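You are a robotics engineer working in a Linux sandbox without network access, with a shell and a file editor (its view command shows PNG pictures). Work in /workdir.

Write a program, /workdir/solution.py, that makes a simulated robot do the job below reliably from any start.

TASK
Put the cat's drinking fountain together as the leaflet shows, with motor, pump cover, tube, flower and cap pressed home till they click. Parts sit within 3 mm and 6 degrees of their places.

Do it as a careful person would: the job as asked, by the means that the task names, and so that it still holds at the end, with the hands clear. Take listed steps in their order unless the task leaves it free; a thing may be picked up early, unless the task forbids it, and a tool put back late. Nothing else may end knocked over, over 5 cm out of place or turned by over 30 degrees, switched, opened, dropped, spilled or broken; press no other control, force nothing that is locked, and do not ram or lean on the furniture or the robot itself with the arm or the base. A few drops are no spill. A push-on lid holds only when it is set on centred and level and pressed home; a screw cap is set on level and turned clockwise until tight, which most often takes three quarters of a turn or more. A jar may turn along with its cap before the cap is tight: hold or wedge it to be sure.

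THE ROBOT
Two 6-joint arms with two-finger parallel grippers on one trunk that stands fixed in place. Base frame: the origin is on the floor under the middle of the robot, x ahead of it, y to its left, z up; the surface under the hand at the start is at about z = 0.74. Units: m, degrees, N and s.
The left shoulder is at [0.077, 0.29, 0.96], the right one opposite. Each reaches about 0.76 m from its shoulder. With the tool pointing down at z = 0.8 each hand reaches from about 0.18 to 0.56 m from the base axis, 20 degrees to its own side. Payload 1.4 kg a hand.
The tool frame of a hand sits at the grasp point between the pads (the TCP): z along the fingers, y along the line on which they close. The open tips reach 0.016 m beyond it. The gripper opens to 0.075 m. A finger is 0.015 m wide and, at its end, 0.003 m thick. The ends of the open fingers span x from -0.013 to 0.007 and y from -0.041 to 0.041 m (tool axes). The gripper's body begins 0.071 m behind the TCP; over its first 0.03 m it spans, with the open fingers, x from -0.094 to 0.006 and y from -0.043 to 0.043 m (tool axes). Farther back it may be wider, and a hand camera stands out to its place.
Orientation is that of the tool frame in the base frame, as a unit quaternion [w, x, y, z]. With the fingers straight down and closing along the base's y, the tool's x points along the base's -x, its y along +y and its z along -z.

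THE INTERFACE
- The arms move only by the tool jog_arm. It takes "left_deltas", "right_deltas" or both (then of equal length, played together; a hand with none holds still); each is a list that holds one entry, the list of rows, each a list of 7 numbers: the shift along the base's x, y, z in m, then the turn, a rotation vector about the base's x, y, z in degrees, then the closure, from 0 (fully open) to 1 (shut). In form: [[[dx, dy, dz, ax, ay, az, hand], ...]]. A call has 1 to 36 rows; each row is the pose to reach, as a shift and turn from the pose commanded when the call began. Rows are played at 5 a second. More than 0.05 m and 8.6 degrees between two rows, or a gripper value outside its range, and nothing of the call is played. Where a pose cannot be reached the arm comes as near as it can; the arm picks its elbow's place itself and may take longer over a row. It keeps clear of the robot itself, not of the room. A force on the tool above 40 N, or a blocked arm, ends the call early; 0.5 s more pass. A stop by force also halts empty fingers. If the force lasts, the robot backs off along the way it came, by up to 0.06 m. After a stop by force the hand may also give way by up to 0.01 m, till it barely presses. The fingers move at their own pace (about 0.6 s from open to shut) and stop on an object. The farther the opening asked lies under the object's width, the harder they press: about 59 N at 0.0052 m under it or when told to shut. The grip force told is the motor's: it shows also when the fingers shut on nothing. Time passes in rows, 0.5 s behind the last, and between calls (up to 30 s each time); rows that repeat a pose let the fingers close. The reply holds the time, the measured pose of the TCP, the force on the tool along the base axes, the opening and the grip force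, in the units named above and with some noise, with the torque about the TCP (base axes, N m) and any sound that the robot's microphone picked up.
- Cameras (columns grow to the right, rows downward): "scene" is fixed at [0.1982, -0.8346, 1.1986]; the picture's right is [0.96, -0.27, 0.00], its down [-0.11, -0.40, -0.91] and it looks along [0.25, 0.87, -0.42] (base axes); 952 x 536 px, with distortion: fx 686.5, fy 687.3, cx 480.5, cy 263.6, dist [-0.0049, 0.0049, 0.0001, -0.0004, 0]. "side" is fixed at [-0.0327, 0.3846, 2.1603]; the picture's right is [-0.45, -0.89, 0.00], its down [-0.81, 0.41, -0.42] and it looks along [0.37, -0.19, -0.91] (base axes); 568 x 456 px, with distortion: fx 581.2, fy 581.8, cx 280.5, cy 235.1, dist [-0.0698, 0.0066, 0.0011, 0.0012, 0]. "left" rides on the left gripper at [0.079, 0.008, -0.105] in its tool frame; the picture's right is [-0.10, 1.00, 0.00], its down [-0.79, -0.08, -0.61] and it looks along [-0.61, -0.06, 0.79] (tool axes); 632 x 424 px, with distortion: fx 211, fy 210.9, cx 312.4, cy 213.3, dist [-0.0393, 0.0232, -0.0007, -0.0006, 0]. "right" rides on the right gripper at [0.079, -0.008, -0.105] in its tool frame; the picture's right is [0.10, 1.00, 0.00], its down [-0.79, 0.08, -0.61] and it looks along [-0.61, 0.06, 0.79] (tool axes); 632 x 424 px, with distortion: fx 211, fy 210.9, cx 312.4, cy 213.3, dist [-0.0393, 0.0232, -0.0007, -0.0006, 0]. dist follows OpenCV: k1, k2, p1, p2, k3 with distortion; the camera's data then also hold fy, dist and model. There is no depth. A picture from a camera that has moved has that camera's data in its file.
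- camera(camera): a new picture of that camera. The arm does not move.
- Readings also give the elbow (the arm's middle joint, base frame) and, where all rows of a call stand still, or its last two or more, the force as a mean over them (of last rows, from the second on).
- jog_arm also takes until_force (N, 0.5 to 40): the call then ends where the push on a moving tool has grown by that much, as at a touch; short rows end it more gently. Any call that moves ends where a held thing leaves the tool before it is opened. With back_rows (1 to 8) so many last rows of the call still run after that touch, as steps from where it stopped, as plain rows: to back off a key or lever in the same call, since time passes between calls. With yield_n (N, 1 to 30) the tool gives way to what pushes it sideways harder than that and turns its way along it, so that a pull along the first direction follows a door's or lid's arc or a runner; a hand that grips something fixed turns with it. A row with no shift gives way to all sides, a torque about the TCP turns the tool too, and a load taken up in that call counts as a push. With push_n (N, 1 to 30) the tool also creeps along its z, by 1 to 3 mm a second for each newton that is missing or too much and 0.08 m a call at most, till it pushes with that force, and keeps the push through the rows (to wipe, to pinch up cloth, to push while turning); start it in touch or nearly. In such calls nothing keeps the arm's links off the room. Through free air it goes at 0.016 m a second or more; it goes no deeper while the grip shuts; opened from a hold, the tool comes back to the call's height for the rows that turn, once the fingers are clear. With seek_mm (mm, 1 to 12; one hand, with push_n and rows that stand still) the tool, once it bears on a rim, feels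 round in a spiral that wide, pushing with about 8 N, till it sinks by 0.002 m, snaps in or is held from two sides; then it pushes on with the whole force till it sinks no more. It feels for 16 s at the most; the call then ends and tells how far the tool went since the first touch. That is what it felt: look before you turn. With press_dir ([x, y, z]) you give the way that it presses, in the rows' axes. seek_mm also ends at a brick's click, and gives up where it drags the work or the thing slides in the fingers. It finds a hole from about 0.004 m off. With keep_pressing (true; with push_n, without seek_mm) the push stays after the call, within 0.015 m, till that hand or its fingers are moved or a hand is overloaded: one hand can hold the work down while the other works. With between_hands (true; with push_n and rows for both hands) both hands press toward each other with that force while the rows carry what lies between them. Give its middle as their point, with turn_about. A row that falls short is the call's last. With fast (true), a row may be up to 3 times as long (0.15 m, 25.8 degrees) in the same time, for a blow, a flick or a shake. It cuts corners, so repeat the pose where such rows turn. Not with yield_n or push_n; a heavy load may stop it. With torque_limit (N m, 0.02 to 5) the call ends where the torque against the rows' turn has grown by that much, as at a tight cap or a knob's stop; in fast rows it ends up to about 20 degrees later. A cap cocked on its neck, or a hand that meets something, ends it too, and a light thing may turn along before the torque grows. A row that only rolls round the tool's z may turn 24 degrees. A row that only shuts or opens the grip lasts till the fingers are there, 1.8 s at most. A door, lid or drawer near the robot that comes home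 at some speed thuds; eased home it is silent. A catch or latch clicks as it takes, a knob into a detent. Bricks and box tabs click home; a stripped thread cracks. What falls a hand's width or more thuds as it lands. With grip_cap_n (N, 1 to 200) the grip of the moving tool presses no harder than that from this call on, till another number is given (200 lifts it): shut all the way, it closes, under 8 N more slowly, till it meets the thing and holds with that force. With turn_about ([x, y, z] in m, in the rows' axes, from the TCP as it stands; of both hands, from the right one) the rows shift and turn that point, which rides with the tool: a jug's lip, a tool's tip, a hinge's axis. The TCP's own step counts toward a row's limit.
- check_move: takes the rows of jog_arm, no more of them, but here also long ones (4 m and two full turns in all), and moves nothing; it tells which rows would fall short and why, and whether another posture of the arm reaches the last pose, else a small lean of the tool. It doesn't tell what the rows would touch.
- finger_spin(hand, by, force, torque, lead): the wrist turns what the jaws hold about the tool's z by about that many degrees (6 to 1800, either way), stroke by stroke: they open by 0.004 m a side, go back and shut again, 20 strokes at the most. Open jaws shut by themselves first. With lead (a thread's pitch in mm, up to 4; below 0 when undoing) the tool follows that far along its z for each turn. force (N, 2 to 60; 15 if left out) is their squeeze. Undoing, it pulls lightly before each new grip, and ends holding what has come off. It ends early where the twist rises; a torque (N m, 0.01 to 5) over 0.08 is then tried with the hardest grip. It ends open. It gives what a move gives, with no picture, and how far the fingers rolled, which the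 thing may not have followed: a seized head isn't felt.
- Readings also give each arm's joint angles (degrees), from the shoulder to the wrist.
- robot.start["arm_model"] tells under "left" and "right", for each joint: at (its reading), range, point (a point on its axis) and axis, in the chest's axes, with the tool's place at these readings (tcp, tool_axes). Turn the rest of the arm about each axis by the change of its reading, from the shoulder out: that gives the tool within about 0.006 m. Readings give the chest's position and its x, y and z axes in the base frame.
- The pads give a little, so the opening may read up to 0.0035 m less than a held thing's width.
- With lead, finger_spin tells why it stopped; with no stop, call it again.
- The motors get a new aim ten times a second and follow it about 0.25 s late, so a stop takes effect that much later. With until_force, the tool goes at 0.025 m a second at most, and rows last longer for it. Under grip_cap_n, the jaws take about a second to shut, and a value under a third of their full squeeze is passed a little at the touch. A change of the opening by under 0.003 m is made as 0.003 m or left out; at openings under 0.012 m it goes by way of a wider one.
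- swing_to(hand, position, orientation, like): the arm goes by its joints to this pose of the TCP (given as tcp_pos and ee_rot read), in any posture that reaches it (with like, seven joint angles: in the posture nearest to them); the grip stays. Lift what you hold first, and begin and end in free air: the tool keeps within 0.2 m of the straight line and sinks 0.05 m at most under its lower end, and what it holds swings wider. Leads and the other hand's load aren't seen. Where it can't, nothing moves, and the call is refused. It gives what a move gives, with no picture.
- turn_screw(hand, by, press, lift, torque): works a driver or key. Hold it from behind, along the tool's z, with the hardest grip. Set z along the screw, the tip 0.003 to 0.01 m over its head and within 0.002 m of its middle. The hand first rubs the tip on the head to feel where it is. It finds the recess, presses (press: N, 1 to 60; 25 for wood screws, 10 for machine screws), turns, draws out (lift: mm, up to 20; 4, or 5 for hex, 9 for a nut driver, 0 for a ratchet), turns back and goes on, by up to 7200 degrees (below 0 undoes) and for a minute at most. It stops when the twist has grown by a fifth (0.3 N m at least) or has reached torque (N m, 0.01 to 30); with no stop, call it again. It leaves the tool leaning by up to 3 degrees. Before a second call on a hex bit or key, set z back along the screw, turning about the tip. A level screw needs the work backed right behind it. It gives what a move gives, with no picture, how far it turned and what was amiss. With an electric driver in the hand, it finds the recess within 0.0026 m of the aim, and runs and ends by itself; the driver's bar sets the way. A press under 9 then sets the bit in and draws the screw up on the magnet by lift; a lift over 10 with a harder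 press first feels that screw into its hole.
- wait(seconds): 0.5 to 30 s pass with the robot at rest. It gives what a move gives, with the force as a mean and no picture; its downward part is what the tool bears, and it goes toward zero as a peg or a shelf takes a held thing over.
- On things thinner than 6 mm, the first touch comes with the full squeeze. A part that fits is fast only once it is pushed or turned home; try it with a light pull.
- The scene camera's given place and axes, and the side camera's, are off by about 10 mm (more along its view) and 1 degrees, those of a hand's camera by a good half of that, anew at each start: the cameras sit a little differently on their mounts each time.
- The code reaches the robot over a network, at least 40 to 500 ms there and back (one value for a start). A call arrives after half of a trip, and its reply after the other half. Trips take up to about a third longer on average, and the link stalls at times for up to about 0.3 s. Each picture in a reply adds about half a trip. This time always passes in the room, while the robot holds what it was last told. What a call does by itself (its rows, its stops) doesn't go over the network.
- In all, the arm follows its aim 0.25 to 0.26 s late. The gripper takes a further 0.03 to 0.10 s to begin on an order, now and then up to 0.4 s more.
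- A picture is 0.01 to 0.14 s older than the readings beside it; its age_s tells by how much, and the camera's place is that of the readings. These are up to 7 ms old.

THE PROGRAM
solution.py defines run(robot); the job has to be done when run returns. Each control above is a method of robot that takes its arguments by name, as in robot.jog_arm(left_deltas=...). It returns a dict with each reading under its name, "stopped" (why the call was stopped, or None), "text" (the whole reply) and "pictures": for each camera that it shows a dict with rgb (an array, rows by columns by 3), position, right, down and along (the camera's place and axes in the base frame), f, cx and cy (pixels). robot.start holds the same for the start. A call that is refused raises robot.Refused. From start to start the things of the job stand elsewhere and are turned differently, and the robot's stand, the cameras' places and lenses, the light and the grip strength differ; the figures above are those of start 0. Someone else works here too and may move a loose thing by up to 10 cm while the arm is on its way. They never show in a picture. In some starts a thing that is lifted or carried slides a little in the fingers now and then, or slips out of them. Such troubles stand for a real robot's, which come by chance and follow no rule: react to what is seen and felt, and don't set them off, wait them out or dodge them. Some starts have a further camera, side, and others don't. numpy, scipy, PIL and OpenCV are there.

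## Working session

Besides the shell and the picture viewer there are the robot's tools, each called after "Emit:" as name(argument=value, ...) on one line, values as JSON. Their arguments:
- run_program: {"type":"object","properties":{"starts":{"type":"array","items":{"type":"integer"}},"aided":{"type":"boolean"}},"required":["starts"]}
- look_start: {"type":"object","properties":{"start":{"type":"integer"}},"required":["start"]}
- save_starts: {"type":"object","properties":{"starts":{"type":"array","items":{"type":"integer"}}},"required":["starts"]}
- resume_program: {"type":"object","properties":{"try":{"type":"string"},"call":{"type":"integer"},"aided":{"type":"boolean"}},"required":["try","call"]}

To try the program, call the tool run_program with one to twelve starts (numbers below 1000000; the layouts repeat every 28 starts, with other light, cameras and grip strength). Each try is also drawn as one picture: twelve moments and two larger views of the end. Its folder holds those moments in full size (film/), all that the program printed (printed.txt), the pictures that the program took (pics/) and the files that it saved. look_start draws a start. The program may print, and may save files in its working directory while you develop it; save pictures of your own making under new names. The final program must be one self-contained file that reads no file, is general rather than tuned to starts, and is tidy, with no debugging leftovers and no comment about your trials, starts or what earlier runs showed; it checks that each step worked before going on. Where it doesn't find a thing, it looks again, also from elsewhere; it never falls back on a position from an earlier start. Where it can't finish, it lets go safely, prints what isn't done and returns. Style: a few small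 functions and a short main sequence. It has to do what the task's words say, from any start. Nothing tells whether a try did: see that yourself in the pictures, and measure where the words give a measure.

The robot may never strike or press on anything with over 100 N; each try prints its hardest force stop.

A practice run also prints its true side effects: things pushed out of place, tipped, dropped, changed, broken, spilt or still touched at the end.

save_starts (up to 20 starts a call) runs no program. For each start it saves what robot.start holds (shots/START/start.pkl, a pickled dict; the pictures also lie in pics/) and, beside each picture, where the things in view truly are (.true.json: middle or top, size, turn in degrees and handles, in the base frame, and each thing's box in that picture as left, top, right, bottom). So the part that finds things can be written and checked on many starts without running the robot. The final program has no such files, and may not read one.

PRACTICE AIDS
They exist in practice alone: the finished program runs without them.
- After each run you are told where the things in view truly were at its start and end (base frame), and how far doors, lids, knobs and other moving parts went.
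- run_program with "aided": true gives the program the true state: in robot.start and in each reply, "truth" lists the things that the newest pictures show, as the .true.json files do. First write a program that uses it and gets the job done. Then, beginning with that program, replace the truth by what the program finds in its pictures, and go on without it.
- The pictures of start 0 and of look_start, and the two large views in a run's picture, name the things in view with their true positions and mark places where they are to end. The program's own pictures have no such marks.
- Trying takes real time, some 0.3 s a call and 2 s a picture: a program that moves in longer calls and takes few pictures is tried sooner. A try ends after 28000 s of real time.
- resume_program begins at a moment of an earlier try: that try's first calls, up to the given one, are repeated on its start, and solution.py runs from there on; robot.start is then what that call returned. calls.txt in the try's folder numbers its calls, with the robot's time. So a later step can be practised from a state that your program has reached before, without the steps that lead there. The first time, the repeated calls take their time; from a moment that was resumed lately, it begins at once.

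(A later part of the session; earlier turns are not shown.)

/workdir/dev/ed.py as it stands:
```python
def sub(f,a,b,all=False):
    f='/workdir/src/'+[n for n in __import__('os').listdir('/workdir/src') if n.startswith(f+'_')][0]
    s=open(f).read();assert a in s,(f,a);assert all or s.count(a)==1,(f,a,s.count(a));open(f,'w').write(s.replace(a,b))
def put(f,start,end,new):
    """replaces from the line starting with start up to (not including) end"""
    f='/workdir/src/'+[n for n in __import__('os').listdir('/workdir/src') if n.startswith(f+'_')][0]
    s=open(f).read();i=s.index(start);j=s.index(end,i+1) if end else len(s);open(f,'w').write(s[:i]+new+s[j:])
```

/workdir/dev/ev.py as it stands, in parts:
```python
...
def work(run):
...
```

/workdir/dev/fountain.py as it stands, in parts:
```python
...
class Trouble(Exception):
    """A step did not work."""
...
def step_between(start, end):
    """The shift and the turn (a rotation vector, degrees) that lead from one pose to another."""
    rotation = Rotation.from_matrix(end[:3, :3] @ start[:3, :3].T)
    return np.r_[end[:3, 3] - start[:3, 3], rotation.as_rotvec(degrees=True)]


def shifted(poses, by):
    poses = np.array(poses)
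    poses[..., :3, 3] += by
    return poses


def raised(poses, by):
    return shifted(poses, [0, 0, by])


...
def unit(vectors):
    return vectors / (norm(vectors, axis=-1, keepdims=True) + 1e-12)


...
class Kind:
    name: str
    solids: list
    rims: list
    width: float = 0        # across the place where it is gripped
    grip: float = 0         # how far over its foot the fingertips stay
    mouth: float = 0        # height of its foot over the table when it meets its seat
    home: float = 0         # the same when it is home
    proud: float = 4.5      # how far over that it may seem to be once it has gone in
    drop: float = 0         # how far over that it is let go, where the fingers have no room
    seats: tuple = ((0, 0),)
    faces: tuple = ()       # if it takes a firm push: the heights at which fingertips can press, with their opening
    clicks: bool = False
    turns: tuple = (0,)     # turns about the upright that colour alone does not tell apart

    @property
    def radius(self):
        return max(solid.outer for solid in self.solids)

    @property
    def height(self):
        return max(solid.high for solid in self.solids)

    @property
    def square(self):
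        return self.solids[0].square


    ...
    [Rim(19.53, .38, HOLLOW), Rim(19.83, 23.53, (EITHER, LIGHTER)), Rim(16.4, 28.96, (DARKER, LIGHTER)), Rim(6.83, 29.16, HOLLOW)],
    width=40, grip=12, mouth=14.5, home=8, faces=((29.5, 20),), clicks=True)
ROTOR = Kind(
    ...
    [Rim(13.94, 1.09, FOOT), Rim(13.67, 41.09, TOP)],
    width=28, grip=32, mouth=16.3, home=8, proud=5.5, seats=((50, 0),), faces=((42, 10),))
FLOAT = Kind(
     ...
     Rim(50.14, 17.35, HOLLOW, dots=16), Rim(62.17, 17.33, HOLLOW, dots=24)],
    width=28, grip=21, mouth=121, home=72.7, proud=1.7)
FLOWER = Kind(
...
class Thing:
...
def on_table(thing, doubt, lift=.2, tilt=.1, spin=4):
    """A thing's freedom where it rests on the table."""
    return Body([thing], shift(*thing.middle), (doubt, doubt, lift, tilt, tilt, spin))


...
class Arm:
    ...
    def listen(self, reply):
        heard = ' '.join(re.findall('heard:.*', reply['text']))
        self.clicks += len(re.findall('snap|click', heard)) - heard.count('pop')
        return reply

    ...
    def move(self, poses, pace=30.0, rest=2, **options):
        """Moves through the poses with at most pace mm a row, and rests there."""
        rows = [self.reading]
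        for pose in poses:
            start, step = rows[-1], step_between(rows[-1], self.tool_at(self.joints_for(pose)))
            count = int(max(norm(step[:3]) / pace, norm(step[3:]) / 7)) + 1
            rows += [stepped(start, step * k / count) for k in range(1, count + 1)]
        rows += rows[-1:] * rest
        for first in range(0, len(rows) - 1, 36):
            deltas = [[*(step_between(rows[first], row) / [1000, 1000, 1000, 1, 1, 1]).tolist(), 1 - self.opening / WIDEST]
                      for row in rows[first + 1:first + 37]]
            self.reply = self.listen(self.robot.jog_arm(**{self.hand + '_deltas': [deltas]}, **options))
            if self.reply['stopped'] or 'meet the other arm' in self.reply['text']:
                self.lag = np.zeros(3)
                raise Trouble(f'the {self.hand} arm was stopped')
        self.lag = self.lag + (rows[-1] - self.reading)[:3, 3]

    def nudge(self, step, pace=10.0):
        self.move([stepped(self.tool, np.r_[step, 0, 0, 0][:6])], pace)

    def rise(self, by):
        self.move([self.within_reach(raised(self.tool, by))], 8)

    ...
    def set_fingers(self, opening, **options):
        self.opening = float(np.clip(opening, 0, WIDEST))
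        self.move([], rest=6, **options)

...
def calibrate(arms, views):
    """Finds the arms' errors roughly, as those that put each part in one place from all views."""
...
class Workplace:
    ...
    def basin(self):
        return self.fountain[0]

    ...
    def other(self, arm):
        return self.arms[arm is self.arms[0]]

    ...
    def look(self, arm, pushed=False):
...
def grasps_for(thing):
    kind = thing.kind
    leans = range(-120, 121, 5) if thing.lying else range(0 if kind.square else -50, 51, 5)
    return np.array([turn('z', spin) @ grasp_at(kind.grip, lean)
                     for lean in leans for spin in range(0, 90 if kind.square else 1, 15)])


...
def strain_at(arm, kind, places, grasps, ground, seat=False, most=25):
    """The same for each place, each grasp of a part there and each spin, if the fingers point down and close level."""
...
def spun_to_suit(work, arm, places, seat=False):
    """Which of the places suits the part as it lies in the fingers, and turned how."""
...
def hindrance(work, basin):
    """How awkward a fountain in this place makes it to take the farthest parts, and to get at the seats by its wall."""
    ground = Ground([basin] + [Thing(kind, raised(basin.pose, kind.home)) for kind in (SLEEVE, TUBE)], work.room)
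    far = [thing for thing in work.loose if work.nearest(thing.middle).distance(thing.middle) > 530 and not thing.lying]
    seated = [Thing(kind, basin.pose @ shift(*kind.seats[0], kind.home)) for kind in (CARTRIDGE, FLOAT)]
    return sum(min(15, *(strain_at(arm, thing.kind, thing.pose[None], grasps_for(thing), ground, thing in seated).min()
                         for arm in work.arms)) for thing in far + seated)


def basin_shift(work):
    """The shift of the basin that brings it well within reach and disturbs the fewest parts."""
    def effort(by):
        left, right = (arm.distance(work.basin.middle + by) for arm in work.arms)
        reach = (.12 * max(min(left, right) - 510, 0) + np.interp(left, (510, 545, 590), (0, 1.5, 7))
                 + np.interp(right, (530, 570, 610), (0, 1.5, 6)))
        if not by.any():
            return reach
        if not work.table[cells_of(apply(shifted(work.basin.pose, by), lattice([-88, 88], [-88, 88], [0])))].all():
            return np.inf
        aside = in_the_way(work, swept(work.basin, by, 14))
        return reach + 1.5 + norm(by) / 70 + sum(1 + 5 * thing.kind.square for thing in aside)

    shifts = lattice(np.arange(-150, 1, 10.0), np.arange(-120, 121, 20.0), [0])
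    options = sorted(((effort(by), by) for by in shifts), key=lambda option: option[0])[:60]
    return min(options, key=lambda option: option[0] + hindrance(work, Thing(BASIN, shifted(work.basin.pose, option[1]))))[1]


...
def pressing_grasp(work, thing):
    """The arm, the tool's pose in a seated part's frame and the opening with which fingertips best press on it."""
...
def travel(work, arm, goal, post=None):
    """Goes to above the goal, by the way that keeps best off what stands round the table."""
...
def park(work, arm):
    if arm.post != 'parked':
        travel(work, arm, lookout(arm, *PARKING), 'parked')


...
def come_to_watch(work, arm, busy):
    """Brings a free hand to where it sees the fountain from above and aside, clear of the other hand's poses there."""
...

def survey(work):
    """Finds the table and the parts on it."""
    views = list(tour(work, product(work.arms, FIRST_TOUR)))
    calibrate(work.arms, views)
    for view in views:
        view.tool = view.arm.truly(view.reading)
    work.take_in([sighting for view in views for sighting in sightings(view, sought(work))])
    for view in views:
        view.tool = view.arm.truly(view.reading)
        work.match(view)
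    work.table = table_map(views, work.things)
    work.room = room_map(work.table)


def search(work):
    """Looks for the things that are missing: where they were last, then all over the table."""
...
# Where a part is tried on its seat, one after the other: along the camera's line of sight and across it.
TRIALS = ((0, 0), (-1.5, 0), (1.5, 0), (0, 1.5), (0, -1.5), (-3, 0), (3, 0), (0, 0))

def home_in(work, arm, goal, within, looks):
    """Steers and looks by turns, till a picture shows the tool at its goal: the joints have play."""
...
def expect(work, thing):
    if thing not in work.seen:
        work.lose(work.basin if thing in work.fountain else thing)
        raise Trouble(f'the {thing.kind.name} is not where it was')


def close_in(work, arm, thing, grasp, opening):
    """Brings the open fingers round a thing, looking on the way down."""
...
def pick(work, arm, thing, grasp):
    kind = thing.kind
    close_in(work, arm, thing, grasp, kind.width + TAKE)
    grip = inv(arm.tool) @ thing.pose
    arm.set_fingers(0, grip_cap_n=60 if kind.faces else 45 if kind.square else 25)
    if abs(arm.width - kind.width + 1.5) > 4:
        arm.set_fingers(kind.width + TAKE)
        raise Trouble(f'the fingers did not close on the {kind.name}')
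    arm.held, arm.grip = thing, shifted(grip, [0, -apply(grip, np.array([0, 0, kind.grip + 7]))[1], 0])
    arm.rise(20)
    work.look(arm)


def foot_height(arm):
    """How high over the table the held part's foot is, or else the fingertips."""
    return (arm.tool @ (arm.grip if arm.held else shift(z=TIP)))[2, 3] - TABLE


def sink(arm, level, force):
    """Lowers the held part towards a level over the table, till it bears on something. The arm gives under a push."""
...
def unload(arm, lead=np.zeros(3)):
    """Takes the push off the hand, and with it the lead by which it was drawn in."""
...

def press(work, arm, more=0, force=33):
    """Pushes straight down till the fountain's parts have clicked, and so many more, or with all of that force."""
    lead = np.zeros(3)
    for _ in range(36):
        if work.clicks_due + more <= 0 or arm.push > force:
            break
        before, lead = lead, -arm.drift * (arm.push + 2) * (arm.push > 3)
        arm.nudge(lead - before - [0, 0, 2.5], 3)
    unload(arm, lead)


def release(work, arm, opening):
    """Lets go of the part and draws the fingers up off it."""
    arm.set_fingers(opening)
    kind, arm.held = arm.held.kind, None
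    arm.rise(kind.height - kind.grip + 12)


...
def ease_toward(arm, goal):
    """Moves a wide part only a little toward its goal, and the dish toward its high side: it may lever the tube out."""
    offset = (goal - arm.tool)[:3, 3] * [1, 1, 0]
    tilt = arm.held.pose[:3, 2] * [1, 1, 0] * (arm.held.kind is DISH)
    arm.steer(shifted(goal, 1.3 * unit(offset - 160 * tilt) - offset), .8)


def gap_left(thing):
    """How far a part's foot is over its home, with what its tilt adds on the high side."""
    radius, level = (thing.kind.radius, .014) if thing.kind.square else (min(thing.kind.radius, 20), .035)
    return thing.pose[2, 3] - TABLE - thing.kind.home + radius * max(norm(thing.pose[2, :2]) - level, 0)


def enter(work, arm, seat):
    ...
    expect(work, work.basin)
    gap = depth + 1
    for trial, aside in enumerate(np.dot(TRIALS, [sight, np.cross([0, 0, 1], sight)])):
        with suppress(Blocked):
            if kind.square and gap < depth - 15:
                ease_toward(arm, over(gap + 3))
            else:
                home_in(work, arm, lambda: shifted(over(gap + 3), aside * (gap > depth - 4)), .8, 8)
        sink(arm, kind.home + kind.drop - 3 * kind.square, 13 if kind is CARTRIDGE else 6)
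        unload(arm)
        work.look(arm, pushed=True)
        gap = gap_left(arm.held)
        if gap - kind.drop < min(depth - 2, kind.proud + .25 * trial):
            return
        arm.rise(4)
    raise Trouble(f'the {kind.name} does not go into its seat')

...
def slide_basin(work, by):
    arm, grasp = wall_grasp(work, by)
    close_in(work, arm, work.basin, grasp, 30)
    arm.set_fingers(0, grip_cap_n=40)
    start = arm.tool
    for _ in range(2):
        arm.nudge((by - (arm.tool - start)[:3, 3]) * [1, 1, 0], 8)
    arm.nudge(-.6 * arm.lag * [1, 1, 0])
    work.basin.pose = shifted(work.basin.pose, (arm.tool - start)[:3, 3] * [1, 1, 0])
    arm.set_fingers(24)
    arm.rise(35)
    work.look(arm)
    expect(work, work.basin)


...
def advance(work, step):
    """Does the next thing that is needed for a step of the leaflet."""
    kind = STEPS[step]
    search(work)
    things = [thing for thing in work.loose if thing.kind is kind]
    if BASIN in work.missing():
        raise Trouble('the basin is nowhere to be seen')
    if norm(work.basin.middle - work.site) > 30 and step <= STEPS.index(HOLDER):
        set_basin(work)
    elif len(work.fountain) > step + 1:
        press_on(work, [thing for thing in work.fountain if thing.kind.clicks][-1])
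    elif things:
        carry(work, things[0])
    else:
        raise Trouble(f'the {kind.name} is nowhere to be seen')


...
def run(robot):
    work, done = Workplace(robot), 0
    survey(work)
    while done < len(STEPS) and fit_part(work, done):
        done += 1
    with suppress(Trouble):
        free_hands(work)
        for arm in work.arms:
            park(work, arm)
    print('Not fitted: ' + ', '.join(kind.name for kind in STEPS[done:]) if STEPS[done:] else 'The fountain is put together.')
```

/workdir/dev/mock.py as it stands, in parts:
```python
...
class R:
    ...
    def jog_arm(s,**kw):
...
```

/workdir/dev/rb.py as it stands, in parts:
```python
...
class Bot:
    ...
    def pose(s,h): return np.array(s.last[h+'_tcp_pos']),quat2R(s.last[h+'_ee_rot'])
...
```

```bash
cd /workdir/dev; cat > e2.py <<'E'
from ed import *
sub('b',"mouth=121, home=72.7","mouth=116, home=72.7")
sub('b',"proud=5.5, seats=((50, 0),), faces=((42, 10),))","proud=5.5, seats=((50, 0),))")
sub('j',"grip_cap_n=60 if kind.faces else 45 if kind.square else 25","grip_cap_n=60 if kind.clicks or kind is CARTRIDGE else 45 if kind.square else 25")
sub('b',"""    faces: tuple = ()       # if it takes a firm push: the heights at which fingertips can press, with their opening
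    clicks: bool = False
""","""    faces: tuple = ()       # if it clicks home: the heights at which fingertips can press on it, with their opening
""")
sub('b',", clicks=True","",all=True)
sub('b',"""    @property
    def square(self):
        return self.solids[0].square
""","""    @property
    def square(self):
        return self.solids[0].square

    @property
    def clicks(self):
        return bool(self.faces)
""")
sub('j',"TRIALS = ((0, 0), (-1.5, 0), (1.5, 0), (0, 1.5), (0, -1.5), (-3, 0), (3, 0), (0, 0))","TRIALS = ((0, 0), (-1.8, 0), (1.8, 0), (0, 1.5), (0, -1.5), (-3.8, 0), (3.8, 0), (0, 0))")
put('j',"def press(work, arm, more=0","def release(",'''def press(work, arm, more=0):
    """Pushes straight down till the fountain's parts have clicked, and so many more. It gives up where it slides off."""
    lead, lowest = np.zeros(3), foot_height(arm) - 12
    for _ in range(36):
        if work.clicks_due + more <= 0 or arm.push > 33 or foot_height(arm) + arm.push / 5 < lowest:
            break
        before, lead = lead, -arm.drift * (arm.push + 2) * (arm.push > 3)
        arm.nudge(lead - before - [0, 0, 2.5], 3)
    unload(arm, lead)


''')
put('j',"def gap_left(thing):",None,'''def gap_left(thing, seat, eye):
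    """How far a part is over its seat (a pose), with what its tilt adds on the high side.

    A picture hardly shows a round part's distance, so its height also counts as it would be on the seat's axis.
    """
    offset, sight = (thing.pose - seat)[:3, 3], eye - thing.middle
    if thing.kind.square:
        return offset[2] + thing.kind.radius * max(norm(thing.pose[2, :2]) - .014, 0)
    behind = max(-offset[:2] @ sight[:2], 0) * sight[2] / (sight[:2] @ sight[:2])
    return offset[2] + min(behind, 3) + min(thing.kind.radius, 20) * max(norm(thing.pose[2, :2]) - .035, 0)


def enter(work, arm, seat):
    """Lowers the held part into its seat (a pose in the basin's frame), trying a little aside where it catches."""
    kind = arm.held.kind
    depth = kind.mouth - kind.home

    def over(height):
        return work.basin.pose @ raised(seat, height) @ inv(arm.grip)

    if kind.square:
        come_to_watch(work, work.other(arm), np.array([over(height) for height in (0, depth / 2, depth + 15)]))
    else:
        park(work, work.other(arm))
    travel(work, arm, over(depth + 15))
    sight = unit((work.look(arm).eye - arm.held.middle) * [1, 1, 0])
    home_in(work, arm, lambda: over(max(depth + 12, 82 - kind.home)), 2, 3)
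    expect(work, work.basin)
    gap = depth + 1
    for trial, aside in enumerate(np.dot(TRIALS, [sight, np.cross([0, 0, 1], sight)])):
        with suppress(Blocked):
            if kind.square and gap < depth - 20:
                ease_toward(arm, over(gap + 3))
            else:
                home_in(work, arm, lambda: shifted(over(gap + 3), aside * (kind.square or gap > depth - 4)), .8, 8)
        sink(arm, kind.home + kind.drop - 3 * kind.square, 9 if kind is CARTRIDGE else 6)
        unload(arm)
        eye = work.look(arm, pushed=True).eye
        gap = gap_left(arm.held, work.basin.pose @ seat, eye)
        if gap - kind.drop < min(depth - 2, kind.proud + .25 * trial):
            return
        arm.rise(4)
    raise Trouble(f'the {kind.name} does not go into its seat')


def check_seat(work, arm):
    """Takes the newest part for loose again, unless it has clicked home or a picture shows it in its seat."""
    thing, view = work.fountain[-1], work.look(arm)
    seated = Thing(thing.kind, thing.pose)
    match = fit(view, [on_table(thing, 2, 2, 3, 1)], work.things)[thing]
    aside = norm(np.cross(thing.middle - seated.middle, unit(thing.middle - view.eye)))
    work.check = match, aside, step_between(seated.pose, thing.pose)
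    astray = match.count > 30 and (match.share < .35 or aside > 2.2 or thing.pose[2, 2] < np.cos(np.radians(5.5)))
    if astray and (work.clicks_due > 0 or not thing.kind.clicks):
        work.loose.append(work.fountain.pop())
    else:
        thing.pose = seated.pose


def insert(work, arm, seat):
    """Puts the held part in its seat and lets go. Those on the basin's floor are pressed home in the grip."""
    thing, kind = arm.held, arm.held.kind
    seat = inv(work.basin.pose) @ spun_to_suit(work, arm, work.basin.pose @ seat[None], True)
    enter(work, arm, seat)
    if kind in (MOTOR, COVER):
        press(work, arm, 1)
    elif kind is CARTRIDGE:
        sink(arm, 2, 26)
        unload(arm)
    release(work, arm, kind.width + LEAVE)
    thing.pose = work.basin.pose @ seat
    work.loose.remove(thing)
    work.fountain.append(thing)
    check_seat(work, arm)


def press_on(work, thing):
    """Presses a seated part home with the fingertips: pressed in the grip, a tall one may lever a lower one out."""
    arm, grasp, opening = pressing_grasp(work, thing)
    close_in(work, arm, thing, grasp, opening + 8)
    arm.set_fingers(opening)
    press(work, arm)
    arm.rise(8)
    arm.set_fingers(opening + 8)
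    arm.rise(thing.pose[2, 3] - TABLE + thing.kind.height + 20 - foot_height(arm))
    check_seat(work, arm)
''')
sub('k','''    work.basin.pose = shifted(work.basin.pose, (arm.tool - start)[:3, 3] * [1, 1, 0])
''','''    for thing in work.fountain:
        thing.pose = shifted(thing.pose, (arm.tool - start)[:3, 3] * [1, 1, 0])
''')
sub('k','''    kind = STEPS[step]
    search(work)
''','''    kind = STEPS[step]
    if not work.table.any():
        survey(work)
    search(work)
''')
sub('k','''    survey(work)
    while done''','''    while done''')
sub('j','''    calibrate(work.arms, views)
''','''    for view in views:
        view.mount = view.arm.mount
    calibrate(work.arms, views)
''')
sub('i','''    return sum(min(15, *(strain_at(arm, thing.kind, thing.pose[None], grasps_for(thing), ground, thing in seated).min()
                         for arm in work.arms)) for thing in far + seated)
''','''    return sum(min(60 if thing in seated else 15,
                   *(strain_at(arm, thing.kind, thing.pose[None], grasps_for(thing), ground, thing in seated).min()
                     for arm in work.arms)) for thing in far + seated)
''')
sub('i','''    options = sorted(((effort(by), by) for by in shifts), key=lambda option: option[0])[:60]
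    return min(options, key=lambda option: option[0] + hindrance(work, Thing(BASIN, shifted(work.basin.pose, option[1]))))[1]
''','''    best, least = np.zeros(3), np.inf
    for cost, by in sorted(((effort(by), by) for by in shifts), key=lambda option: option[0]):
        if cost < least and (cost := cost + hindrance(work, Thing(BASIN, shifted(work.basin.pose, by)))) < least:
            best, least = by, cost
    return best
''')
sub('e','''            self.reply = self.listen(self.robot.jog_arm(**{self.hand + '_deltas': [deltas]}, **options))
''','''            try:
                self.reply = self.listen(self.robot.jog_arm(**{self.hand + '_deltas': [deltas]}, **options))
            except self.robot.Refused as refusal:
                raise Trouble(f'a move of the {self.hand} arm was refused') from refusal
''')
E
python e2.py; python -c "import lab" && (python t11.py $(seq 0 13) > o1.txt & python t11.py $(seq 14 27) > o2.txt; wait; cat o1.txt o2.txt | cut -c1-200)
```

```text
0 15s [-70. -20.] [474, 511] tube:l95r-45l15/l10c3 idge:r20 dish:r20/l15c0top ower:r20/l15c0 cap:r20/l15c0
1 10s [-120.   80.] [520, 498] (idge r10) tube:l95l-55r15/r10c3 idge:r15 dish:r20/r15c0top ower:r15/r15c0 cap:r15/r20c0
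2 9s [-90.  40.] [503, 510] (idge r10) tube:l-45l15/l10c1 idge:r15 dish:r20/l15c0top ower:r20/l20c0 cap:r20/l20c0
3 27s [-120.    0.] [483, 530] tube:[loat l0][lter l0]DRAG30l110l-55l15/l10c3 idge:r15 lter:[dish r25]DRAG65r35l5 dish:r20/l15c0top ower:r25/l15c0 cap:r25/l15c0
4 11s [-110.   20.] [506, 525] tube:l-45l15/l10c3 idge:r25l15 dish:r40r20/l20c0top ower:r20/l20c0 cap:r20/l20c0
5 10s [-60.  20.] [474, 523] (idge r10) tube:l95r-45r20/l10c3 idge:r15 dish:r20/l15c0top ower:l15/l15c0 cap:r20/l15c0
6 10s [-90.   0.] [517, 429] tube:l-50r15/r10c3 idge:r10 dish:r40r10/r10c0top ower:r10/r10c0 cap:r10/r15c0
7 10s [-80.   0.] [487, 512] tube:l-100l-45l15/l10c4 idge:r15 dish:r20/l15c0top ower:r20/l15c0 cap:r20/l15c0
8 19s [-120.   40.] [382, 499] tube:l100r-45l10/l5c3 idge:r20 dish:r30/l10c0top ower:r15/l10c0 cap:r20/l10c0
9 14s [-90. -20.] [505, 500] tube:l110r-45r15/r10c3 idge:r15 dish:r40r15/r15c0top ower:r15/r20c0 cap:r-5/r20c0
10 20s [-110.   60.] [516, 578] tube:l110l-55l20/l15c4 idge:r25 lder:DRAG35l30 dish:r40/l20c0top ower:r30/l20c0 cap:r30/l20c0
11 18s [-110.   60.] [530, 476] (idge l10) tube:l-55l20/r10c3 idge:r15 dish:r50r15/r15c0top ower:r15/r15c0 cap:r15/r15c0
12 8s [0. 0.] [421, 484] tube:r-45l10/r10c3 idge:r10 dish:r15/l10c0top ower:r15/l10c0 cap:r25/l10c0
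13 8s [-110.   20.] [517, 413] tube:r-45r10/r10c3 idge:r10 dish:r15/r10c0top ower:r10/r10c0 cap:r10/r10c0
14 15s [-110.  -20.] [430, 527] tube:l95l-55l10/l5c3 idge:r15 dish:r20/l10c0top ower:r20/l10c0 cap:r-5l10/l15c0
15 11s [-110.    0.] [510, 462] tube:r-45r10/r5c3 idge:r10 dish:r20/r15c0top ower:r15/r15c0 cap:r15/r15c0
16 12s [-100.    0.] [510, 540] tube:l-120r-45l15/l15c1 idge:r15 dish:r45r25/l20c0top ower:l20/l20c0 cap:r25/l20c0
17 7s [-30.  20.] [497, 495] tube:l-45l15/r10c3 idge:r10 dish:r15/r15c0top ower:r15/r15c0 cap:l15/r20c0
18 10s [-110.    0.] [527, 415] tube:l-45r10/r10c3 idge:r10 dish:r30/r10c0top ower:r10/r10c0 cap:r10/r10c0
19 11s [0. 0.] [439, 547] tube:l-45l10/l5c3 idge:l20 dish:r25/l10c0top ower:r25/l10c0 cap:r25/l15c0
20 15s [-130.    0.] [461, 540] (idge r10) tube:l-95l-45l10/l10c3 idge:r15 dish:r30/l15c0top ower:r25/l15c0 cap:r25/l15c0
21 18s [-120. -120.] [642, 512] (idge r15) tube:l-55r20/r15c3 idge:r20 dish:r50r20/r20c0top ower:r20/r20c0 cap:r20/r20c0
22 12s [-40.   0.] [509, 535] tube:l-55l15/l15c3 idge:r25 dish:r20/l20c0top ower:r25/l20c0 cap:r25/l20c0
23 13s [-100.   20.] [513, 455] (ower l10) tube:l95r-45r10/r10c3 idge:r40r10 dish:r10/r15c0top ower:l20/r15c0 cap:r10/r15c0
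24 10s [-100.    0.] [545, 471] (ower l10) tube:l-45r10/r10c3 idge:r10 dish:r35r15/r15c0top ower:l25/r15c0 cap:r15/r15c0
25 14s [-130.    0.] [504, 448] (idge r10) tube:l100r-45r10/r5c3 idge:r10 dish:r20/r10c0top ower:r10/r15c0 cap:r10/r15c0
26 13s [-120.   40.] [522, 576] (tube l110) tube:l100l-55l20/l15c4 idge:r40l15 dish:r30/l20c0top ower:r30/l20c0 cap:r30/l25c0
27 13s [0. 0.] [451, 665] tube:l-55l10/l5c3 idge:l20 dish:r15l10/l10c0top ower:l30/l15c0 cap:l10/l15c0
```

```bash
cd /workdir/dev; python - <<'E'
from ed import *
sub('j',"9 if kind is CARTRIDGE else 6","13 if kind is CARTRIDGE else 6")
E
python -c "import lab" && python mock.py 0 3 21 && cat ../solution.py
```

```text
The fountain is put together.
0 427 calls 20s
The fountain is put together.
3 471 calls 32s
The fountain is put together.
21 510 calls 24s
import sys
sys.path.insert(0,'/workdir/dev')
import wrap
def run(robot): wrap.main(robot)
```

Emit:
run_program(starts=[29,37,42,44,55,21,27,26], aided=true)

```text
start 29: the program ran to its end; ended at 1976 s after 1299 calls; force stops 0; side effects: none; picture: runs/026_start29/film.png
truly, at the start (base frame, m): fountain basin middle [0.591, -0.098, 0.775], turned -86.0 degrees; pump rotor middle [0.466, 0.194, 0.754], turned 13.0 degrees; pump sleeve middle [0.546, 0.046, 0.756], turned -98.0 degrees; level float middle [0.458, -0.404, 0.749], turned 106.0 degrees; mineral cartridge middle [0.451, -0.139, 0.761], turned 44.0 degrees; filter holder middle [0.595, 0.19, 0.753], turned -90.0 degrees; carbon filter middle [0.528, -0.262, 0.748], turned -79.0 degrees; carbon filter middle [0.462, -0.299, 0.748], turned 75.0 degrees; carbon filter middle [0.662, -0.256, 0.748], turned -154.0 degrees; carbon filter middle [0.636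, 0.054, 0.748], turned 6.0 degrees; drinking dish middle [0.605, -0.39, 0.757], turned -93.0 degrees; pump motor middle [0.447, 0.076, 0.755], turned -152.0 degrees; pump cover middle [0.453, -0.048, 0.757], turned -61.0 degrees; riser tube middle [0.463, 0.301, 0.752], turned -4.0 degrees; flower spout middle [0.463, -0.492, 0.753], turned 137.0 degrees; bubbler cap middle [0.461, -0.224, 0.748], turned -98.0 degrees
truly, at the end (base frame, m): fountain basin middle [0.474, -0.061, 0.775], turned -89.0 degrees; pump rotor middle [0.474, -0.06, 0.775], turned -10.0 degrees; pump sleeve middle [0.474, -0.06, 0.771], turned -125.0 degrees; level float middle [0.474, -0.011, 0.757], turned -164.0 degrees; mineral cartridge middle [0.476, -0.111, 0.769], turned 102.0 degrees; filter holder middle [0.474, -0.062, 0.813], turned -89.0 degrees; carbon filter middle [0.438, -0.101, 0.811], turned -77.0 degrees; carbon filter middle [0.512, -0.1, 0.811], turned 121.0 degrees; carbon filter middle [0.437, -0.025, 0.811], turned -108.0 degrees; carbon filter middle [0.513, -0.024, 0.811], turned -8.0 degrees; drinking dish middle [0.475, -0.062, 0.83], turned 1.0 degrees; pump motor middle [0.474, -0.061, 0.763], turned 179.0 degrees; pump cover middle [0.474, -0.061, 0.789], turned -15.0 degrees; riser tube middle [0.474, -0.061, 0.832], turned 123.0 degrees; flower spout middle [0.474, -0.061, 0.871], turned -164.0 degrees; bubbler cap middle [0.474, -0.061, 0.884], turned -66.0 degrees
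Trying again: the cartridge does not go into its seat
The fountain is put together.
calls 1299 real 1835 cpu 81

start 37: the program ran to its end; ended at 1735 s after 1067 calls; force stops 0; side effects: none; picture: runs/026_start37/film.png
truly, at the start (base frame, m): fountain basin middle [0.553, 0.016, 0.775], turned -94.0 degrees; pump rotor middle [0.401, 0.221, 0.754], turned -15.0 degrees; pump sleeve middle [0.404, 0.345, 0.756], turned 90.0 degrees; level float middle [0.558, -0.299, 0.749], turned -119.0 degrees; mineral cartridge middle [0.484, -0.273, 0.761], turned -107.0 degrees; filter holder middle [0.545, 0.29, 0.753], turned -90.0 degrees; carbon filter middle [0.604, -0.211, 0.748], turned -173.0 degrees; carbon filter middle [0.546, -0.133, 0.748], turned -43.0 degrees; carbon filter middle [0.406, 0.01, 0.748], turned -145.0 degrees; carbon filter middle [0.571, 0.16, 0.748], turned -108.0 degrees; drinking dish middle [0.702, -0.363, 0.757], turned 177.0 degrees; pump motor middle [0.389, 0.125, 0.755], turned 88.0 degrees; pump cover middle [0.399, 0.453, 0.757], turned 19.0 degrees; riser tube middle [0.557, 0.425, 0.752], turned -1.0 degrees; flower spout middle [0.453, -0.373, 0.753], turned -178.0 degrees; bubbler cap middle [0.462, -0.132, 0.748], turned 115.0 degrees
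truly, at the end (base frame, m): fountain basin middle [0.475, 0.002, 0.775], turned -89.0 degrees; pump rotor middle [0.475, 0.003, 0.775], turned -46.0 degrees; pump sleeve middle [0.476, 0.002, 0.771], turned 1.0 degrees; level float middle [0.474, 0.052, 0.757], turned -57.0 degrees; mineral cartridge middle [0.477, -0.048, 0.769], turned -15.0 degrees; filter holder middle [0.476, 0.002, 0.813], turned -179.0 degrees; carbon filter middle [0.438, -0.037, 0.811], turned -143.0 degrees; carbon filter middle [0.437, 0.038, 0.811], turned -12.0 degrees; carbon filter middle [0.514, -0.036, 0.811], turned -152.0 degrees; drinking dish middle [0.476, 0.001, 0.83], turned -179.0 degrees; pump motor middle [0.475, 0.002, 0.763], turned 118.0 degrees; pump cover middle [0.475, 0.002, 0.789], turned -55.0 degrees; riser tube middle [0.475, 0.002, 0.832], turned 141.0 degrees; flower spout middle [0.475, 0.002, 0.871], turned -134.0 degrees; bubbler cap middle [0.475, 0.002, 0.884], turned 132.0 degrees
Trying again: something has been moved
The fountain is put together.
calls 1067 real 1580 cpu 78

start 42: the program ran to its end; ended at 1663 s after 981 calls; force stops 0; side effects: none; picture: runs/026_start42/film.png
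truly, at the start (base frame, m): fountain basin middle [0.538, 0.097, 0.775], turned -93.0 degrees; pump rotor middle [0.432, 0.342, 0.754], turned 39.0 degrees; pump sleeve middle [0.438, 0.254, 0.756], turned -137.0 degrees; level float middle [0.394, 0.168, 0.749], turned -122.0 degrees; mineral cartridge middle [0.454, -0.343, 0.761], turned -61.0 degrees; filter holder middle [0.587, 0.479, 0.753], turned -85.0 degrees; carbon filter middle [0.386, -0.088, 0.748], turned -4.0 degrees; carbon filter middle [0.546, -0.051, 0.748], turned 94.0 degrees; carbon filter middle [0.61, -0.037, 0.748], turned -2.0 degrees; carbon filter middle [0.603, 0.243, 0.748], turned -86.0 degrees; drinking dish middle [0.546, -0.182, 0.757], turned -87.0 degrees; pump motor middle [0.383, 0.012, 0.755], turned -80.0 degrees; pump cover middle [0.369, 0.345, 0.757], turned -177.0 degrees; riser tube middle [0.441, 0.488, 0.752], turned 23.0 degrees; flower spout middle [0.407, -0.192, 0.753], turned 25.0 degrees; bubbler cap middle [0.478, -0.051, 0.748], turned 86.0 degrees
truly, at the end (base frame, m): fountain basin middle [0.451, 0.079, 0.775], turned -89.0 degrees; pump rotor middle [0.451, 0.079, 0.775], turned 0.0 degrees; pump sleeve middle [0.451, 0.08, 0.771], turned -169.0 degrees; level float middle [0.45, 0.128, 0.757], turned 164.0 degrees; mineral cartridge middle [0.452, 0.029, 0.769], turned 32.0 degrees; filter holder middle [0.452, 0.079, 0.813], turned -89.0 degrees; carbon filter middle [0.413, 0.117, 0.811], turned -2.0 degrees; carbon filter middle [0.415, 0.042, 0.811], turned 110.0 degrees; carbon filter middle [0.492, 0.042, 0.811], turned 13.0 degrees; carbon filter middle [0.49, 0.117, 0.811], turned -130.0 degrees; drinking dish middle [0.452, 0.079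, 0.83], turned -88.0 degrees; pump motor middle [0.451, 0.079, 0.763], turned -64.0 degrees; pump cover middle [0.451, 0.079, 0.789], turned 109.0 degrees; riser tube middle [0.451, 0.079, 0.832], turned 70.0 degrees; flower spout middle [0.451, 0.079, 0.871], turned 34.0 degrees; bubbler cap middle [0.451, 0.079, 0.884], turned 98.0 degrees
Trying again: something has been moved
The fountain is put together.
calls 981 real 1550 cpu 77

start 44: the program ran to its end; ended at 2098 s after 1280 calls; force stops 0; side effects: none; picture: runs/026_start44/film.png
truly, at the start (base frame, m): fountain basin middle [0.59, 0.026, 0.775], turned -125.0 degrees; pump rotor middle [0.486, 0.529, 0.754], turned 142.0 degrees; pump sleeve middle [0.456, 0.285, 0.756], turned 170.0 degrees; level float middle [0.645, 0.2, 0.749], turned -141.0 degrees; mineral cartridge middle [0.475, -0.174, 0.761], turned 175.0 degrees; filter holder middle [0.606, 0.383, 0.753], turned 96.0 degrees; carbon filter middle [0.436, -0.088, 0.748], turned -175.0 degrees; carbon filter middle [0.542, -0.202, 0.748], turned 99.0 degrees; carbon filter middle [0.628, -0.149, 0.748], turned -35.0 degrees; carbon filter middle [0.573, 0.247, 0.748], turned 85.0 degrees; drinking dish middle [0.717, -0.303, 0.757], turned 64.0 degrees; pump motor middle [0.455, 0.392, 0.755], turned -28.0 degrees; pump cover middle [0.434, 0.009, 0.757], turned -126.0 degrees; riser tube middle [0.41, 0.123, 0.752], turned -107.0 degrees; flower spout middle [0.485, 0.201, 0.753], turned 162.0 degrees; bubbler cap middle [0.464, -0.263, 0.748], turned 48.0 degrees
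truly, at the end (base frame, m): fountain basin middle [0.479, 0.045, 0.775], turned -125.0 degrees; pump rotor middle [0.479, 0.045, 0.775], turned 69.0 degrees; pump sleeve middle [0.479, 0.046, 0.771], turned 82.0 degrees; level float middle [0.507, 0.085, 0.757], turned -87.0 degrees; mineral cartridge middle [0.451, 0.005, 0.769], turned -145.0 degrees; filter holder middle [0.48, 0.044, 0.813], turned 55.0 degrees; carbon filter middle [0.532, 0.053, 0.811], turned 120.0 degrees; carbon filter middle [0.426, 0.034, 0.811], turned 94.0 degrees; carbon filter middle [0.49, -0.008, 0.811], turned -40.0 degrees; carbon filter middle [0.471, 0.096, 0.811], turned 5.0 degrees; drinking dish middle [0.481, 0.044, 0.83], turned 145.0 degrees; pump motor middle [0.479, 0.045, 0.763], turned -79.0 degrees; pump cover middle [0.479, 0.045, 0.791], turned -130.0 degrees; riser tube middle [0.48, 0.045, 0.834], turned -38.0 degrees; flower spout middle [0.48, 0.044, 0.872], turned 146.0 degrees; bubbler cap middle [0.464, -0.263, 0.748], turned 48.0 degrees
Trying again: the right hand met something
Trying again: something has been moved
Not fitted: flower, cap
calls 1280 real 2234 cpu 89

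start 55: the program ran to its end; ended at 1938 s after 1392 calls; force stops 0; side effects: none; picture: runs/026_start55/film.png
truly, at the start (base frame, m): fountain basin middle [0.5, 0.199, 0.775], turned 89.0 degrees; pump rotor middle [0.446, 0.426, 0.754], turned 98.0 degrees; pump sleeve middle [0.438, 0.341, 0.756], turned 74.0 degrees; level float middle [0.447, -0.265, 0.749], turned -93.0 degrees; mineral cartridge middle [0.48, -0.058, 0.761], turned 158.0 degrees; filter holder middle [0.566, 0.482, 0.753], turned 173.0 degrees; carbon filter middle [0.366, -0.269, 0.748], turned 108.0 degrees; carbon filter middle [0.412, -0.1, 0.748], turned -75.0 degrees; carbon filter middle [0.53, 0.071, 0.748], turned -104.0 degrees; carbon filter middle [0.36, 0.253, 0.748], turned -128.0 degrees; drinking dish middle [0.562, -0.182, 0.757], turned -86.0 degrees; pump motor middle [0.374, 0.182, 0.755], turned 161.0 degrees; pump cover middle [0.449, 0.064, 0.757], turned 140.0 degrees; riser tube middle [0.421, 0.519, 0.752], turned 123.0 degrees; flower spout middle [0.404, -0.184, 0.753], turned -50.0 degrees; bubbler cap middle [0.383, 0.061, 0.748], turned 57.0 degrees
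truly, at the end (base frame, m): fountain basin middle [0.5, 0.199, 0.775], turned 89.0 degrees; pump rotor middle [0.499, 0.198, 0.775], turned 64.0 degrees; pump sleeve middle [0.5, 0.199, 0.771], turned -16.0 degrees; level float middle [0.499, 0.149, 0.757], turned 73.0 degrees; mineral cartridge middle [0.501, 0.249, 0.769], turned 124.0 degrees; filter holder middle [0.501, 0.199, 0.813], turned 179.0 degrees; carbon filter middle [0.539, 0.237, 0.811], turned -118.0 degrees; carbon filter middle [0.462, 0.162, 0.811], turned -77.0 degrees; carbon filter middle [0.539, 0.161, 0.811], turned -90.0 degrees; carbon filter middle [0.464, 0.237, 0.811], turned -173.0 degrees; drinking dish middle [0.5, 0.199, 0.83], turned -91.0 degrees; pump motor middle [0.5, 0.199, 0.763], turned 146.0 degrees; pump cover middle [0.5, 0.199, 0.789], turned 155.0 degrees; riser tube middle [0.5, 0.199, 0.832], turned 76.0 degrees; flower spout middle [0.5, 0.199, 0.871], turned -13.0 degrees; bubbler cap middle [0.383, 0.061, 0.748], turned 57.0 degrees
Trying again: the left arm was stopped
Trying again: the cartridge does not go into its seat
Not fitted: flower, cap
calls 1392 real 2007 cpu 81

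start 21: the program ran to its end; ended at 2333 s after 1423 calls; force stops 0; side effects: none; picture: runs/026_start21/film.png
truly, at the start (base frame, m): fountain basin middle [0.661, -0.005, 0.775], turned 100.0 degrees; pump rotor middle [0.503, 0.297, 0.754], turned -49.0 degrees; pump sleeve middle [0.676, 0.146, 0.756], turned -61.0 degrees; level float middle [0.561, -0.437, 0.749], turned -7.0 degrees; mineral cartridge middle [0.55, -0.166, 0.761], turned 103.0 degrees; filter holder middle [0.659, 0.283, 0.753], turned 95.0 degrees; carbon filter middle [0.501, -0.07, 0.748], turned 51.0 degrees; carbon filter middle [0.683, -0.185, 0.748], turned 13.0 degrees; carbon filter middle [0.482, 0.021, 0.748], turned 42.0 degrees; carbon filter middle [0.482, 0.091, 0.748], turned -168.0 degrees; drinking dish middle [0.727, -0.372, 0.757], turned -69.0 degrees; pump motor middle [0.458, 0.37, 0.755], turned -91.0 degrees; pump cover middle [0.533, 0.454, 0.757], turned 130.0 degrees; riser tube middle [0.475, 0.189, 0.752], turned 80.0 degrees; flower spout middle [0.556, -0.298, 0.753], turned 144.0 degrees; bubbler cap middle [0.456, -0.332, 0.748], turned -5.0 degrees
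truly, at the end (base frame, m): fountain basin middle [0.526, -0.05, 0.775], turned 102.0 degrees; pump rotor middle [0.526, -0.05, 0.775], turned -72.0 degrees; pump sleeve middle [0.527, -0.049, 0.771], turned -136.0 degrees; level float middle [0.538, -0.099, 0.757], turned 113.0 degrees; mineral cartridge middle [0.517, -0.001, 0.769], turned 24.0 degrees; filter holder middle [0.527, -0.049, 0.813], turned 12.0 degrees; carbon filter middle [0.498, -0.095, 0.811], turned 67.0 degrees; carbon filter middle [0.573, -0.078, 0.811], turned 54.0 degrees; carbon filter middle [0.482, -0.021, 0.811], turned 44.0 degrees; carbon filter middle [0.556, -0.004, 0.811], turned -170.0 degrees; drinking dish middle [0.528, -0.048, 0.83], turned 12.0 degrees; pump motor middle [0.526, -0.05, 0.763], turned -139.0 degrees; pump cover middle [0.527, -0.049, 0.791], turned 70.0 degrees; riser tube middle [0.527, -0.049, 0.834], turned 76.0 degrees; flower spout middle [0.528, -0.049, 0.872], turned 179.0 degrees; bubbler cap middle [0.456, -0.332, 0.748], turned -5.0 degrees
Trying again: something has been moved
Not fitted: flower, cap
calls 1423 real 2528 cpu 82

start 27: the program ran to its end; ended at 1410 s after 924 calls; force stops 0; side effects: none; picture: runs/026_start27/film.png
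truly, at the start (base frame, m): fountain basin middle [0.5, 0.199, 0.775], turned 89.0 degrees; pump rotor middle [0.446, 0.426, 0.754], turned 98.0 degrees; pump sleeve middle [0.438, 0.341, 0.756], turned 74.0 degrees; level float middle [0.447, -0.265, 0.749], turned -93.0 degrees; mineral cartridge middle [0.48, -0.058, 0.761], turned 158.0 degrees; filter holder middle [0.566, 0.482, 0.753], turned 173.0 degrees; carbon filter middle [0.366, -0.269, 0.748], turned 108.0 degrees; carbon filter middle [0.412, -0.1, 0.748], turned -75.0 degrees; carbon filter middle [0.53, 0.071, 0.748], turned -104.0 degrees; carbon filter middle [0.36, 0.253, 0.748], turned -128.0 degrees; drinking dish middle [0.562, -0.182, 0.757], turned -86.0 degrees; pump motor middle [0.374, 0.182, 0.755], turned 161.0 degrees; pump cover middle [0.449, 0.064, 0.757], turned 140.0 degrees; riser tube middle [0.421, 0.519, 0.752], turned 123.0 degrees; flower spout middle [0.404, -0.184, 0.753], turned -50.0 degrees; bubbler cap middle [0.383, 0.061, 0.748], turned 57.0 degrees
truly, at the end (base frame, m): fountain basin middle [0.5, 0.199, 0.775], turned 89.0 degrees; pump rotor middle [0.5, 0.199, 0.775], turned 58.0 degrees; pump sleeve middle [0.5, 0.199, 0.771], turned -17.0 degrees; level float middle [0.498, 0.15, 0.757], turned 84.0 degrees; mineral cartridge middle [0.501, 0.248, 0.769], turned 112.0 degrees; filter holder middle [0.5, 0.199, 0.813], turned 89.0 degrees; carbon filter middle [0.463, 0.239, 0.811], turned 152.0 degrees; carbon filter middle [0.461, 0.161, 0.811], turned 13.0 degrees; carbon filter middle [0.54, 0.236, 0.811], turned 59.0 degrees; carbon filter middle [0.538, 0.16, 0.811], turned 112.0 degrees; drinking dish middle [0.5, 0.198, 0.831], turned -91.0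 degrees; pump motor middle [0.5, 0.199, 0.763], turned 146.0 degrees; pump cover middle [0.5, 0.199, 0.789], turned -177.0 degrees; riser tube middle [0.5, 0.199, 0.832], turned 74.0 degrees; flower spout middle [0.5, 0.199, 0.871], turned -16.0 degrees; bubbler cap middle [0.5, 0.199, 0.884], turned 70.0 degrees
Trying again: the left hand met something
The fountain is put together.
calls 924 real 1386 cpu 73

start 26: the program ran to its end; ended at 1880 s after 1020 calls; force stops 0; side effects: none; picture: runs/026_start26/film.png
truly, at the start (base frame, m): fountain basin middle [0.638, 0.009, 0.775], turned 79.0 degrees; pump rotor middle [0.485, 0.11, 0.754], turned -90.0 degrees; pump sleeve middle [0.471, 0.04, 0.756], turned 125.0 degrees; level float middle [0.493, -0.07, 0.749], turned -88.0 degrees; mineral cartridge middle [0.49, -0.405, 0.761], turned 138.0 degrees; filter holder middle [0.65, 0.37, 0.753], turned 35.0 degrees; carbon filter middle [0.481, -0.144, 0.748], turned 77.0 degrees; carbon filter middle [0.647, -0.48, 0.748], turned 31.0 degrees; carbon filter middle [0.628, -0.128, 0.748], turned 14.0 degrees; carbon filter middle [0.696, 0.181, 0.748], turned -104.0 degrees; drinking dish middle [0.627, -0.266, 0.757], turned -85.0 degrees; pump motor middle [0.443, 0.236, 0.755], turned 43.0 degrees; pump cover middle [0.547, 0.212, 0.757], turned -35.0 degrees; riser tube middle [0.555, 0.146, 0.752], turned 14.0 degrees; flower spout middle [0.481, -0.266, 0.753], turned -86.0 degrees; bubbler cap middle [0.55, -0.423, 0.748], turned 138.0 degrees
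truly, at the end (base frame, m): fountain basin middle [0.519, 0.074, 0.775], turned 82.0 degrees; pump rotor middle [0.519, 0.074, 0.775], turned -132.0 degrees; pump sleeve middle [0.519, 0.074, 0.771], turned 87.0 degrees; level float middle [0.513, 0.025, 0.757], turned -37.0 degrees; mineral cartridge middle [0.526, 0.123, 0.769], turned 130.0 degrees; filter holder middle [0.52, 0.074, 0.813], turned -8.0 degrees; carbon filter middle [0.478, 0.042, 0.811], turned 99.0 degrees; carbon filter middle [0.553, 0.031, 0.811], turned 83.0 degrees; carbon filter middle [0.489, 0.118, 0.811], turned 36.0 degrees; carbon filter middle [0.563, 0.106, 0.811], turned -142.0 degrees; drinking dish middle [0.52, 0.074, 0.83], turned -8.0 degrees; pump motor middle [0.519, 0.074, 0.763], turned 35.0 degrees; pump cover middle [0.519, 0.074, 0.789], turned -58.0 degrees; riser tube middle [0.519, 0.074, 0.832], turned 54.0 degrees; flower spout middle [0.519, 0.074, 0.871], turned -99.0 degrees; bubbler cap middle [0.519, 0.074, 0.884], turned -171.0 degrees
The fountain is put together.
calls 1020 real 1678 cpu 76
```

```bash
cd /workdir/dev; cat hd.py; for s in 44 55 21; do echo == $s; grep "heard\|seated\|TROUBLE\|PRESS\|LOSE" ../runs/026_start$s/trace.txt | sed -E 's/ +jog (.) ([a-z_]+) .* F ([-0-9.]+) .*heard:/ \1 \2 F\3 heard:/; s/ off \[[^]]*\]//; s/check.*due/due/' | grep -v "seated filter \|seated rotor\|seated sleeve\|seated float" | cut -c1-110 | head -48; done
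```

```text
import sys,wrap,re
for run in sys.argv[1:]:
    print(run,[(n,name[:3],h[7:]) for n,(name,kw,o) in enumerate(wrap.read('/workdir/runs/%s/log.pkl'%run)) for h in re.findall('heard:.*',o['text'])])
== 44
#38 TROUBLE Blocked the right hand met something
#44 TROUBLE Moved something has been moved
#153 PRESS  left 1
#159 l press F18.6 heard: snap
#164  seated motor ([0.748, 0.778], 0, -79.0) -125.0 due 0
#226 PRESS  left 1
#232 l press F18.1 heard: snap
#237  seated pump cover ([0.772, 0.806], 0, -133.0) -125.0 due 0
#345  seated tube ([0.795, 0.872], 0, -41.0) -125.0 due 1
#345 PRESS_ON  tube[476.9  45.2 832. ]
#359 PRESS  left
#366 l press F14.0 heard: snap
#418  seated cartridge ([0.748, 0.79], 0, -145.0) -125.0 due 0
#774  seated dish ([0.813, 0.848], 0, 145.0) -125.0 due 0
#819 l unload F2.5 heard: pop
#823  seated flower ([0.86, 0.887], 0, 145.0) -125.0 due 2
#823 PRESS_ON  flower[477.3  45.8 871.3]
#832 PRESS  left
#841 l press F18.2 heard: snap
#858 PRESS_ON  flower[477.   44.2 871.3]
#868 PRESS  left
#895 PRESS_ON  flower[477.4  44.8 871.3]
#903 PRESS  left
#926 PRESS_ON  flower[477.7  45.1 871.3]
#935 PRESS  left
#961 PRESS_ON  flower[477.5  44.1 871.3]
#969 PRESS  left
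#996 PRESS_ON  flower[477.5  44.1 871.3]
#1004 PRESS  left
#1027 PRESS_ON  flower[477.8  44.3 871.3]
#1040 PRESS  left
#1066 PRESS_ON  flower[477.9  44.5 871.3]
#1074 PRESS  left
#1101 PRESS_ON  flower[477.8  44.4 871.3]
#1111 PRESS  left
#1137 PRESS_ON  flower[477.8  44.6 871.3]
#1152 PRESS  left
#1175 PRESS_ON  flower[478.3  44.7 871.3]
#1183 PRESS  left
#1206 PRESS_ON  flower[478.1  44.8 871.3]
#1215 PRESS  left
#1242 PRESS_ON  flower[478.2  45.1 871.3]
#1252 PRESS  left
== 55
#53 PRESS  left 1
#59 l press F19.6 heard: snap
#63  seated motor ([0.748, 0.778], 0, 146.0) 89.0 due 0
#154 PRESS  left 1
#159 l press F19.0 heard: snap
#163  seated pump cover ([0.772, 0.806], 0, 153.0) 89.0 due 0
#268  seated tube ([0.796, 0.872], 0, 75.0) 89.0 due 1
#268 PRESS_ON  tube[499.4 201.2 832. ]
#278 PRESS  left
#286 l press F17.9 heard: snap
#301 TROUBLE Trouble the left arm was stopped
#302 LOSE cartridge [477.2 -55.7 778.5] true
#465 TROUBLE Trouble the cartridge does not go into its seat
#475 LOSE cartridge [400. 396. 761.] true
#558  seated cartridge ([0.748, 0.791], 1, 124.0) 89.0 due 0
#937  seated dish ([0.813, 0.848], 0, -91.0) 89.0 due 0
#973 l steer F-0.2 heard: pop
#993  seated flower ([0.86, 0.887], 0, -13.0) 89.0 due 2
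#993 PRESS_ON  flower[499.  202.9 870.6]
#1002 PRESS  left
#1009 l press F14.5 heard: snap
#1024 PRESS_ON  flower[499.1 202.4 870.7]
#1033 PRESS  left
#1054 PRESS_ON  flower[499.3 203.3 870.6]
#1063 PRESS  left
#1083 PRESS_ON  flower[499.2 202.4 870.6]
#1092 PRESS  left
#1113 PRESS_ON  flower[499.1 202.7 870.7]
#1123 PRESS  left
#1144 PRESS_ON  flower[499.  202.3 870.7]
#1157 PRESS  left
#1179 PRESS_ON  flower[499.1 202.6 870.8]
#1188 PRESS  left
#1208 PRESS_ON  flower[499.4 202.9 870.7]
#1218 PRESS  left
#1238 PRESS_ON  flower[499.2 202.9 870.7]
#1246 PRESS  left
#1269 PRESS_ON  flower[499.4 203.8 870.7]
#1276 PRESS  left
#1298 PRESS_ON  flower[499.2 202.4 870.7]
#1308 PRESS  left
#1330 PRESS_ON  flower[499.1 202.6 870.8]
#1340 PRESS  left
#1361 PRESS_ON  flower[499.4 202.9 870.8]
#1369 PRESS  left
== 21
#128 PRESS  left 1
#136 l press F15.5 heard: snap
#142  seated motor ([0.748, 0.778], 0, -143.0) 98.0 due 0
#219 PRESS  left 1
#232 l press F24.5 heard: snap
#239  seated pump cover ([0.772, 0.806], 0, 63.0) 98.0 due 0
#268 TROUBLE Moved something has been moved
#406  seated tube ([0.795, 0.872], 0, 69.0) 98.0 due 1
#406 PRESS_ON  tube[516.4 -49.  832. ]
#425 PRESS  right
#434 r press F14.9 heard: snap
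#553  seated cartridge ([0.748, 0.791], 2, 20.0) 98.0 due 0
#916  seated dish ([0.813, 0.848], 0, 12.0) 102.0 due 0
#958  seated flower ([0.859, 0.886], 0, 176.0) 102.0 due 1
#958 PRESS_ON  flower[526.1 -52.4 871.1]
#966 PRESS  right
#979 r press F20.4 heard: snap, pop
#993 PRESS_ON  flower[527.5 -51.8 871.1]
#1001 PRESS  right
#1031 PRESS_ON  flower[527.5 -51.7 871.1]
#1039 PRESS  right
#1070 PRESS_ON  flower[528.  -52.  871.1]
#1078 PRESS  right
#1105 PRESS_ON  flower[527.8 -51.1 871.1]
#1113 PRESS  right
#1141 PRESS_ON  flower[527.7 -51.5 871.1]
#1149 PRESS  right
#1176 PRESS_ON  flower[528.1 -51.9 871.1]
#1184 PRESS  right
#1211 PRESS_ON  flower[528.  -51.  871.1]
#1219 PRESS  right
#1246 PRESS_ON  flower[528.4 -52.3 871.1]
#1255 PRESS  right
#1282 PRESS_ON  flower[528.  -51.3 871.1]
#1291 PRESS  right
#1318 PRESS_ON  flower[527.9 -51.2 871.1]
#1326 PRESS  right
#1353 PRESS_ON  flower[528.2 -51.4 871.1]
#1361 PRESS  right
#1387 PRESS_ON  flower[528.6 -51.8 871.1]
#1395 PRESS  right
```

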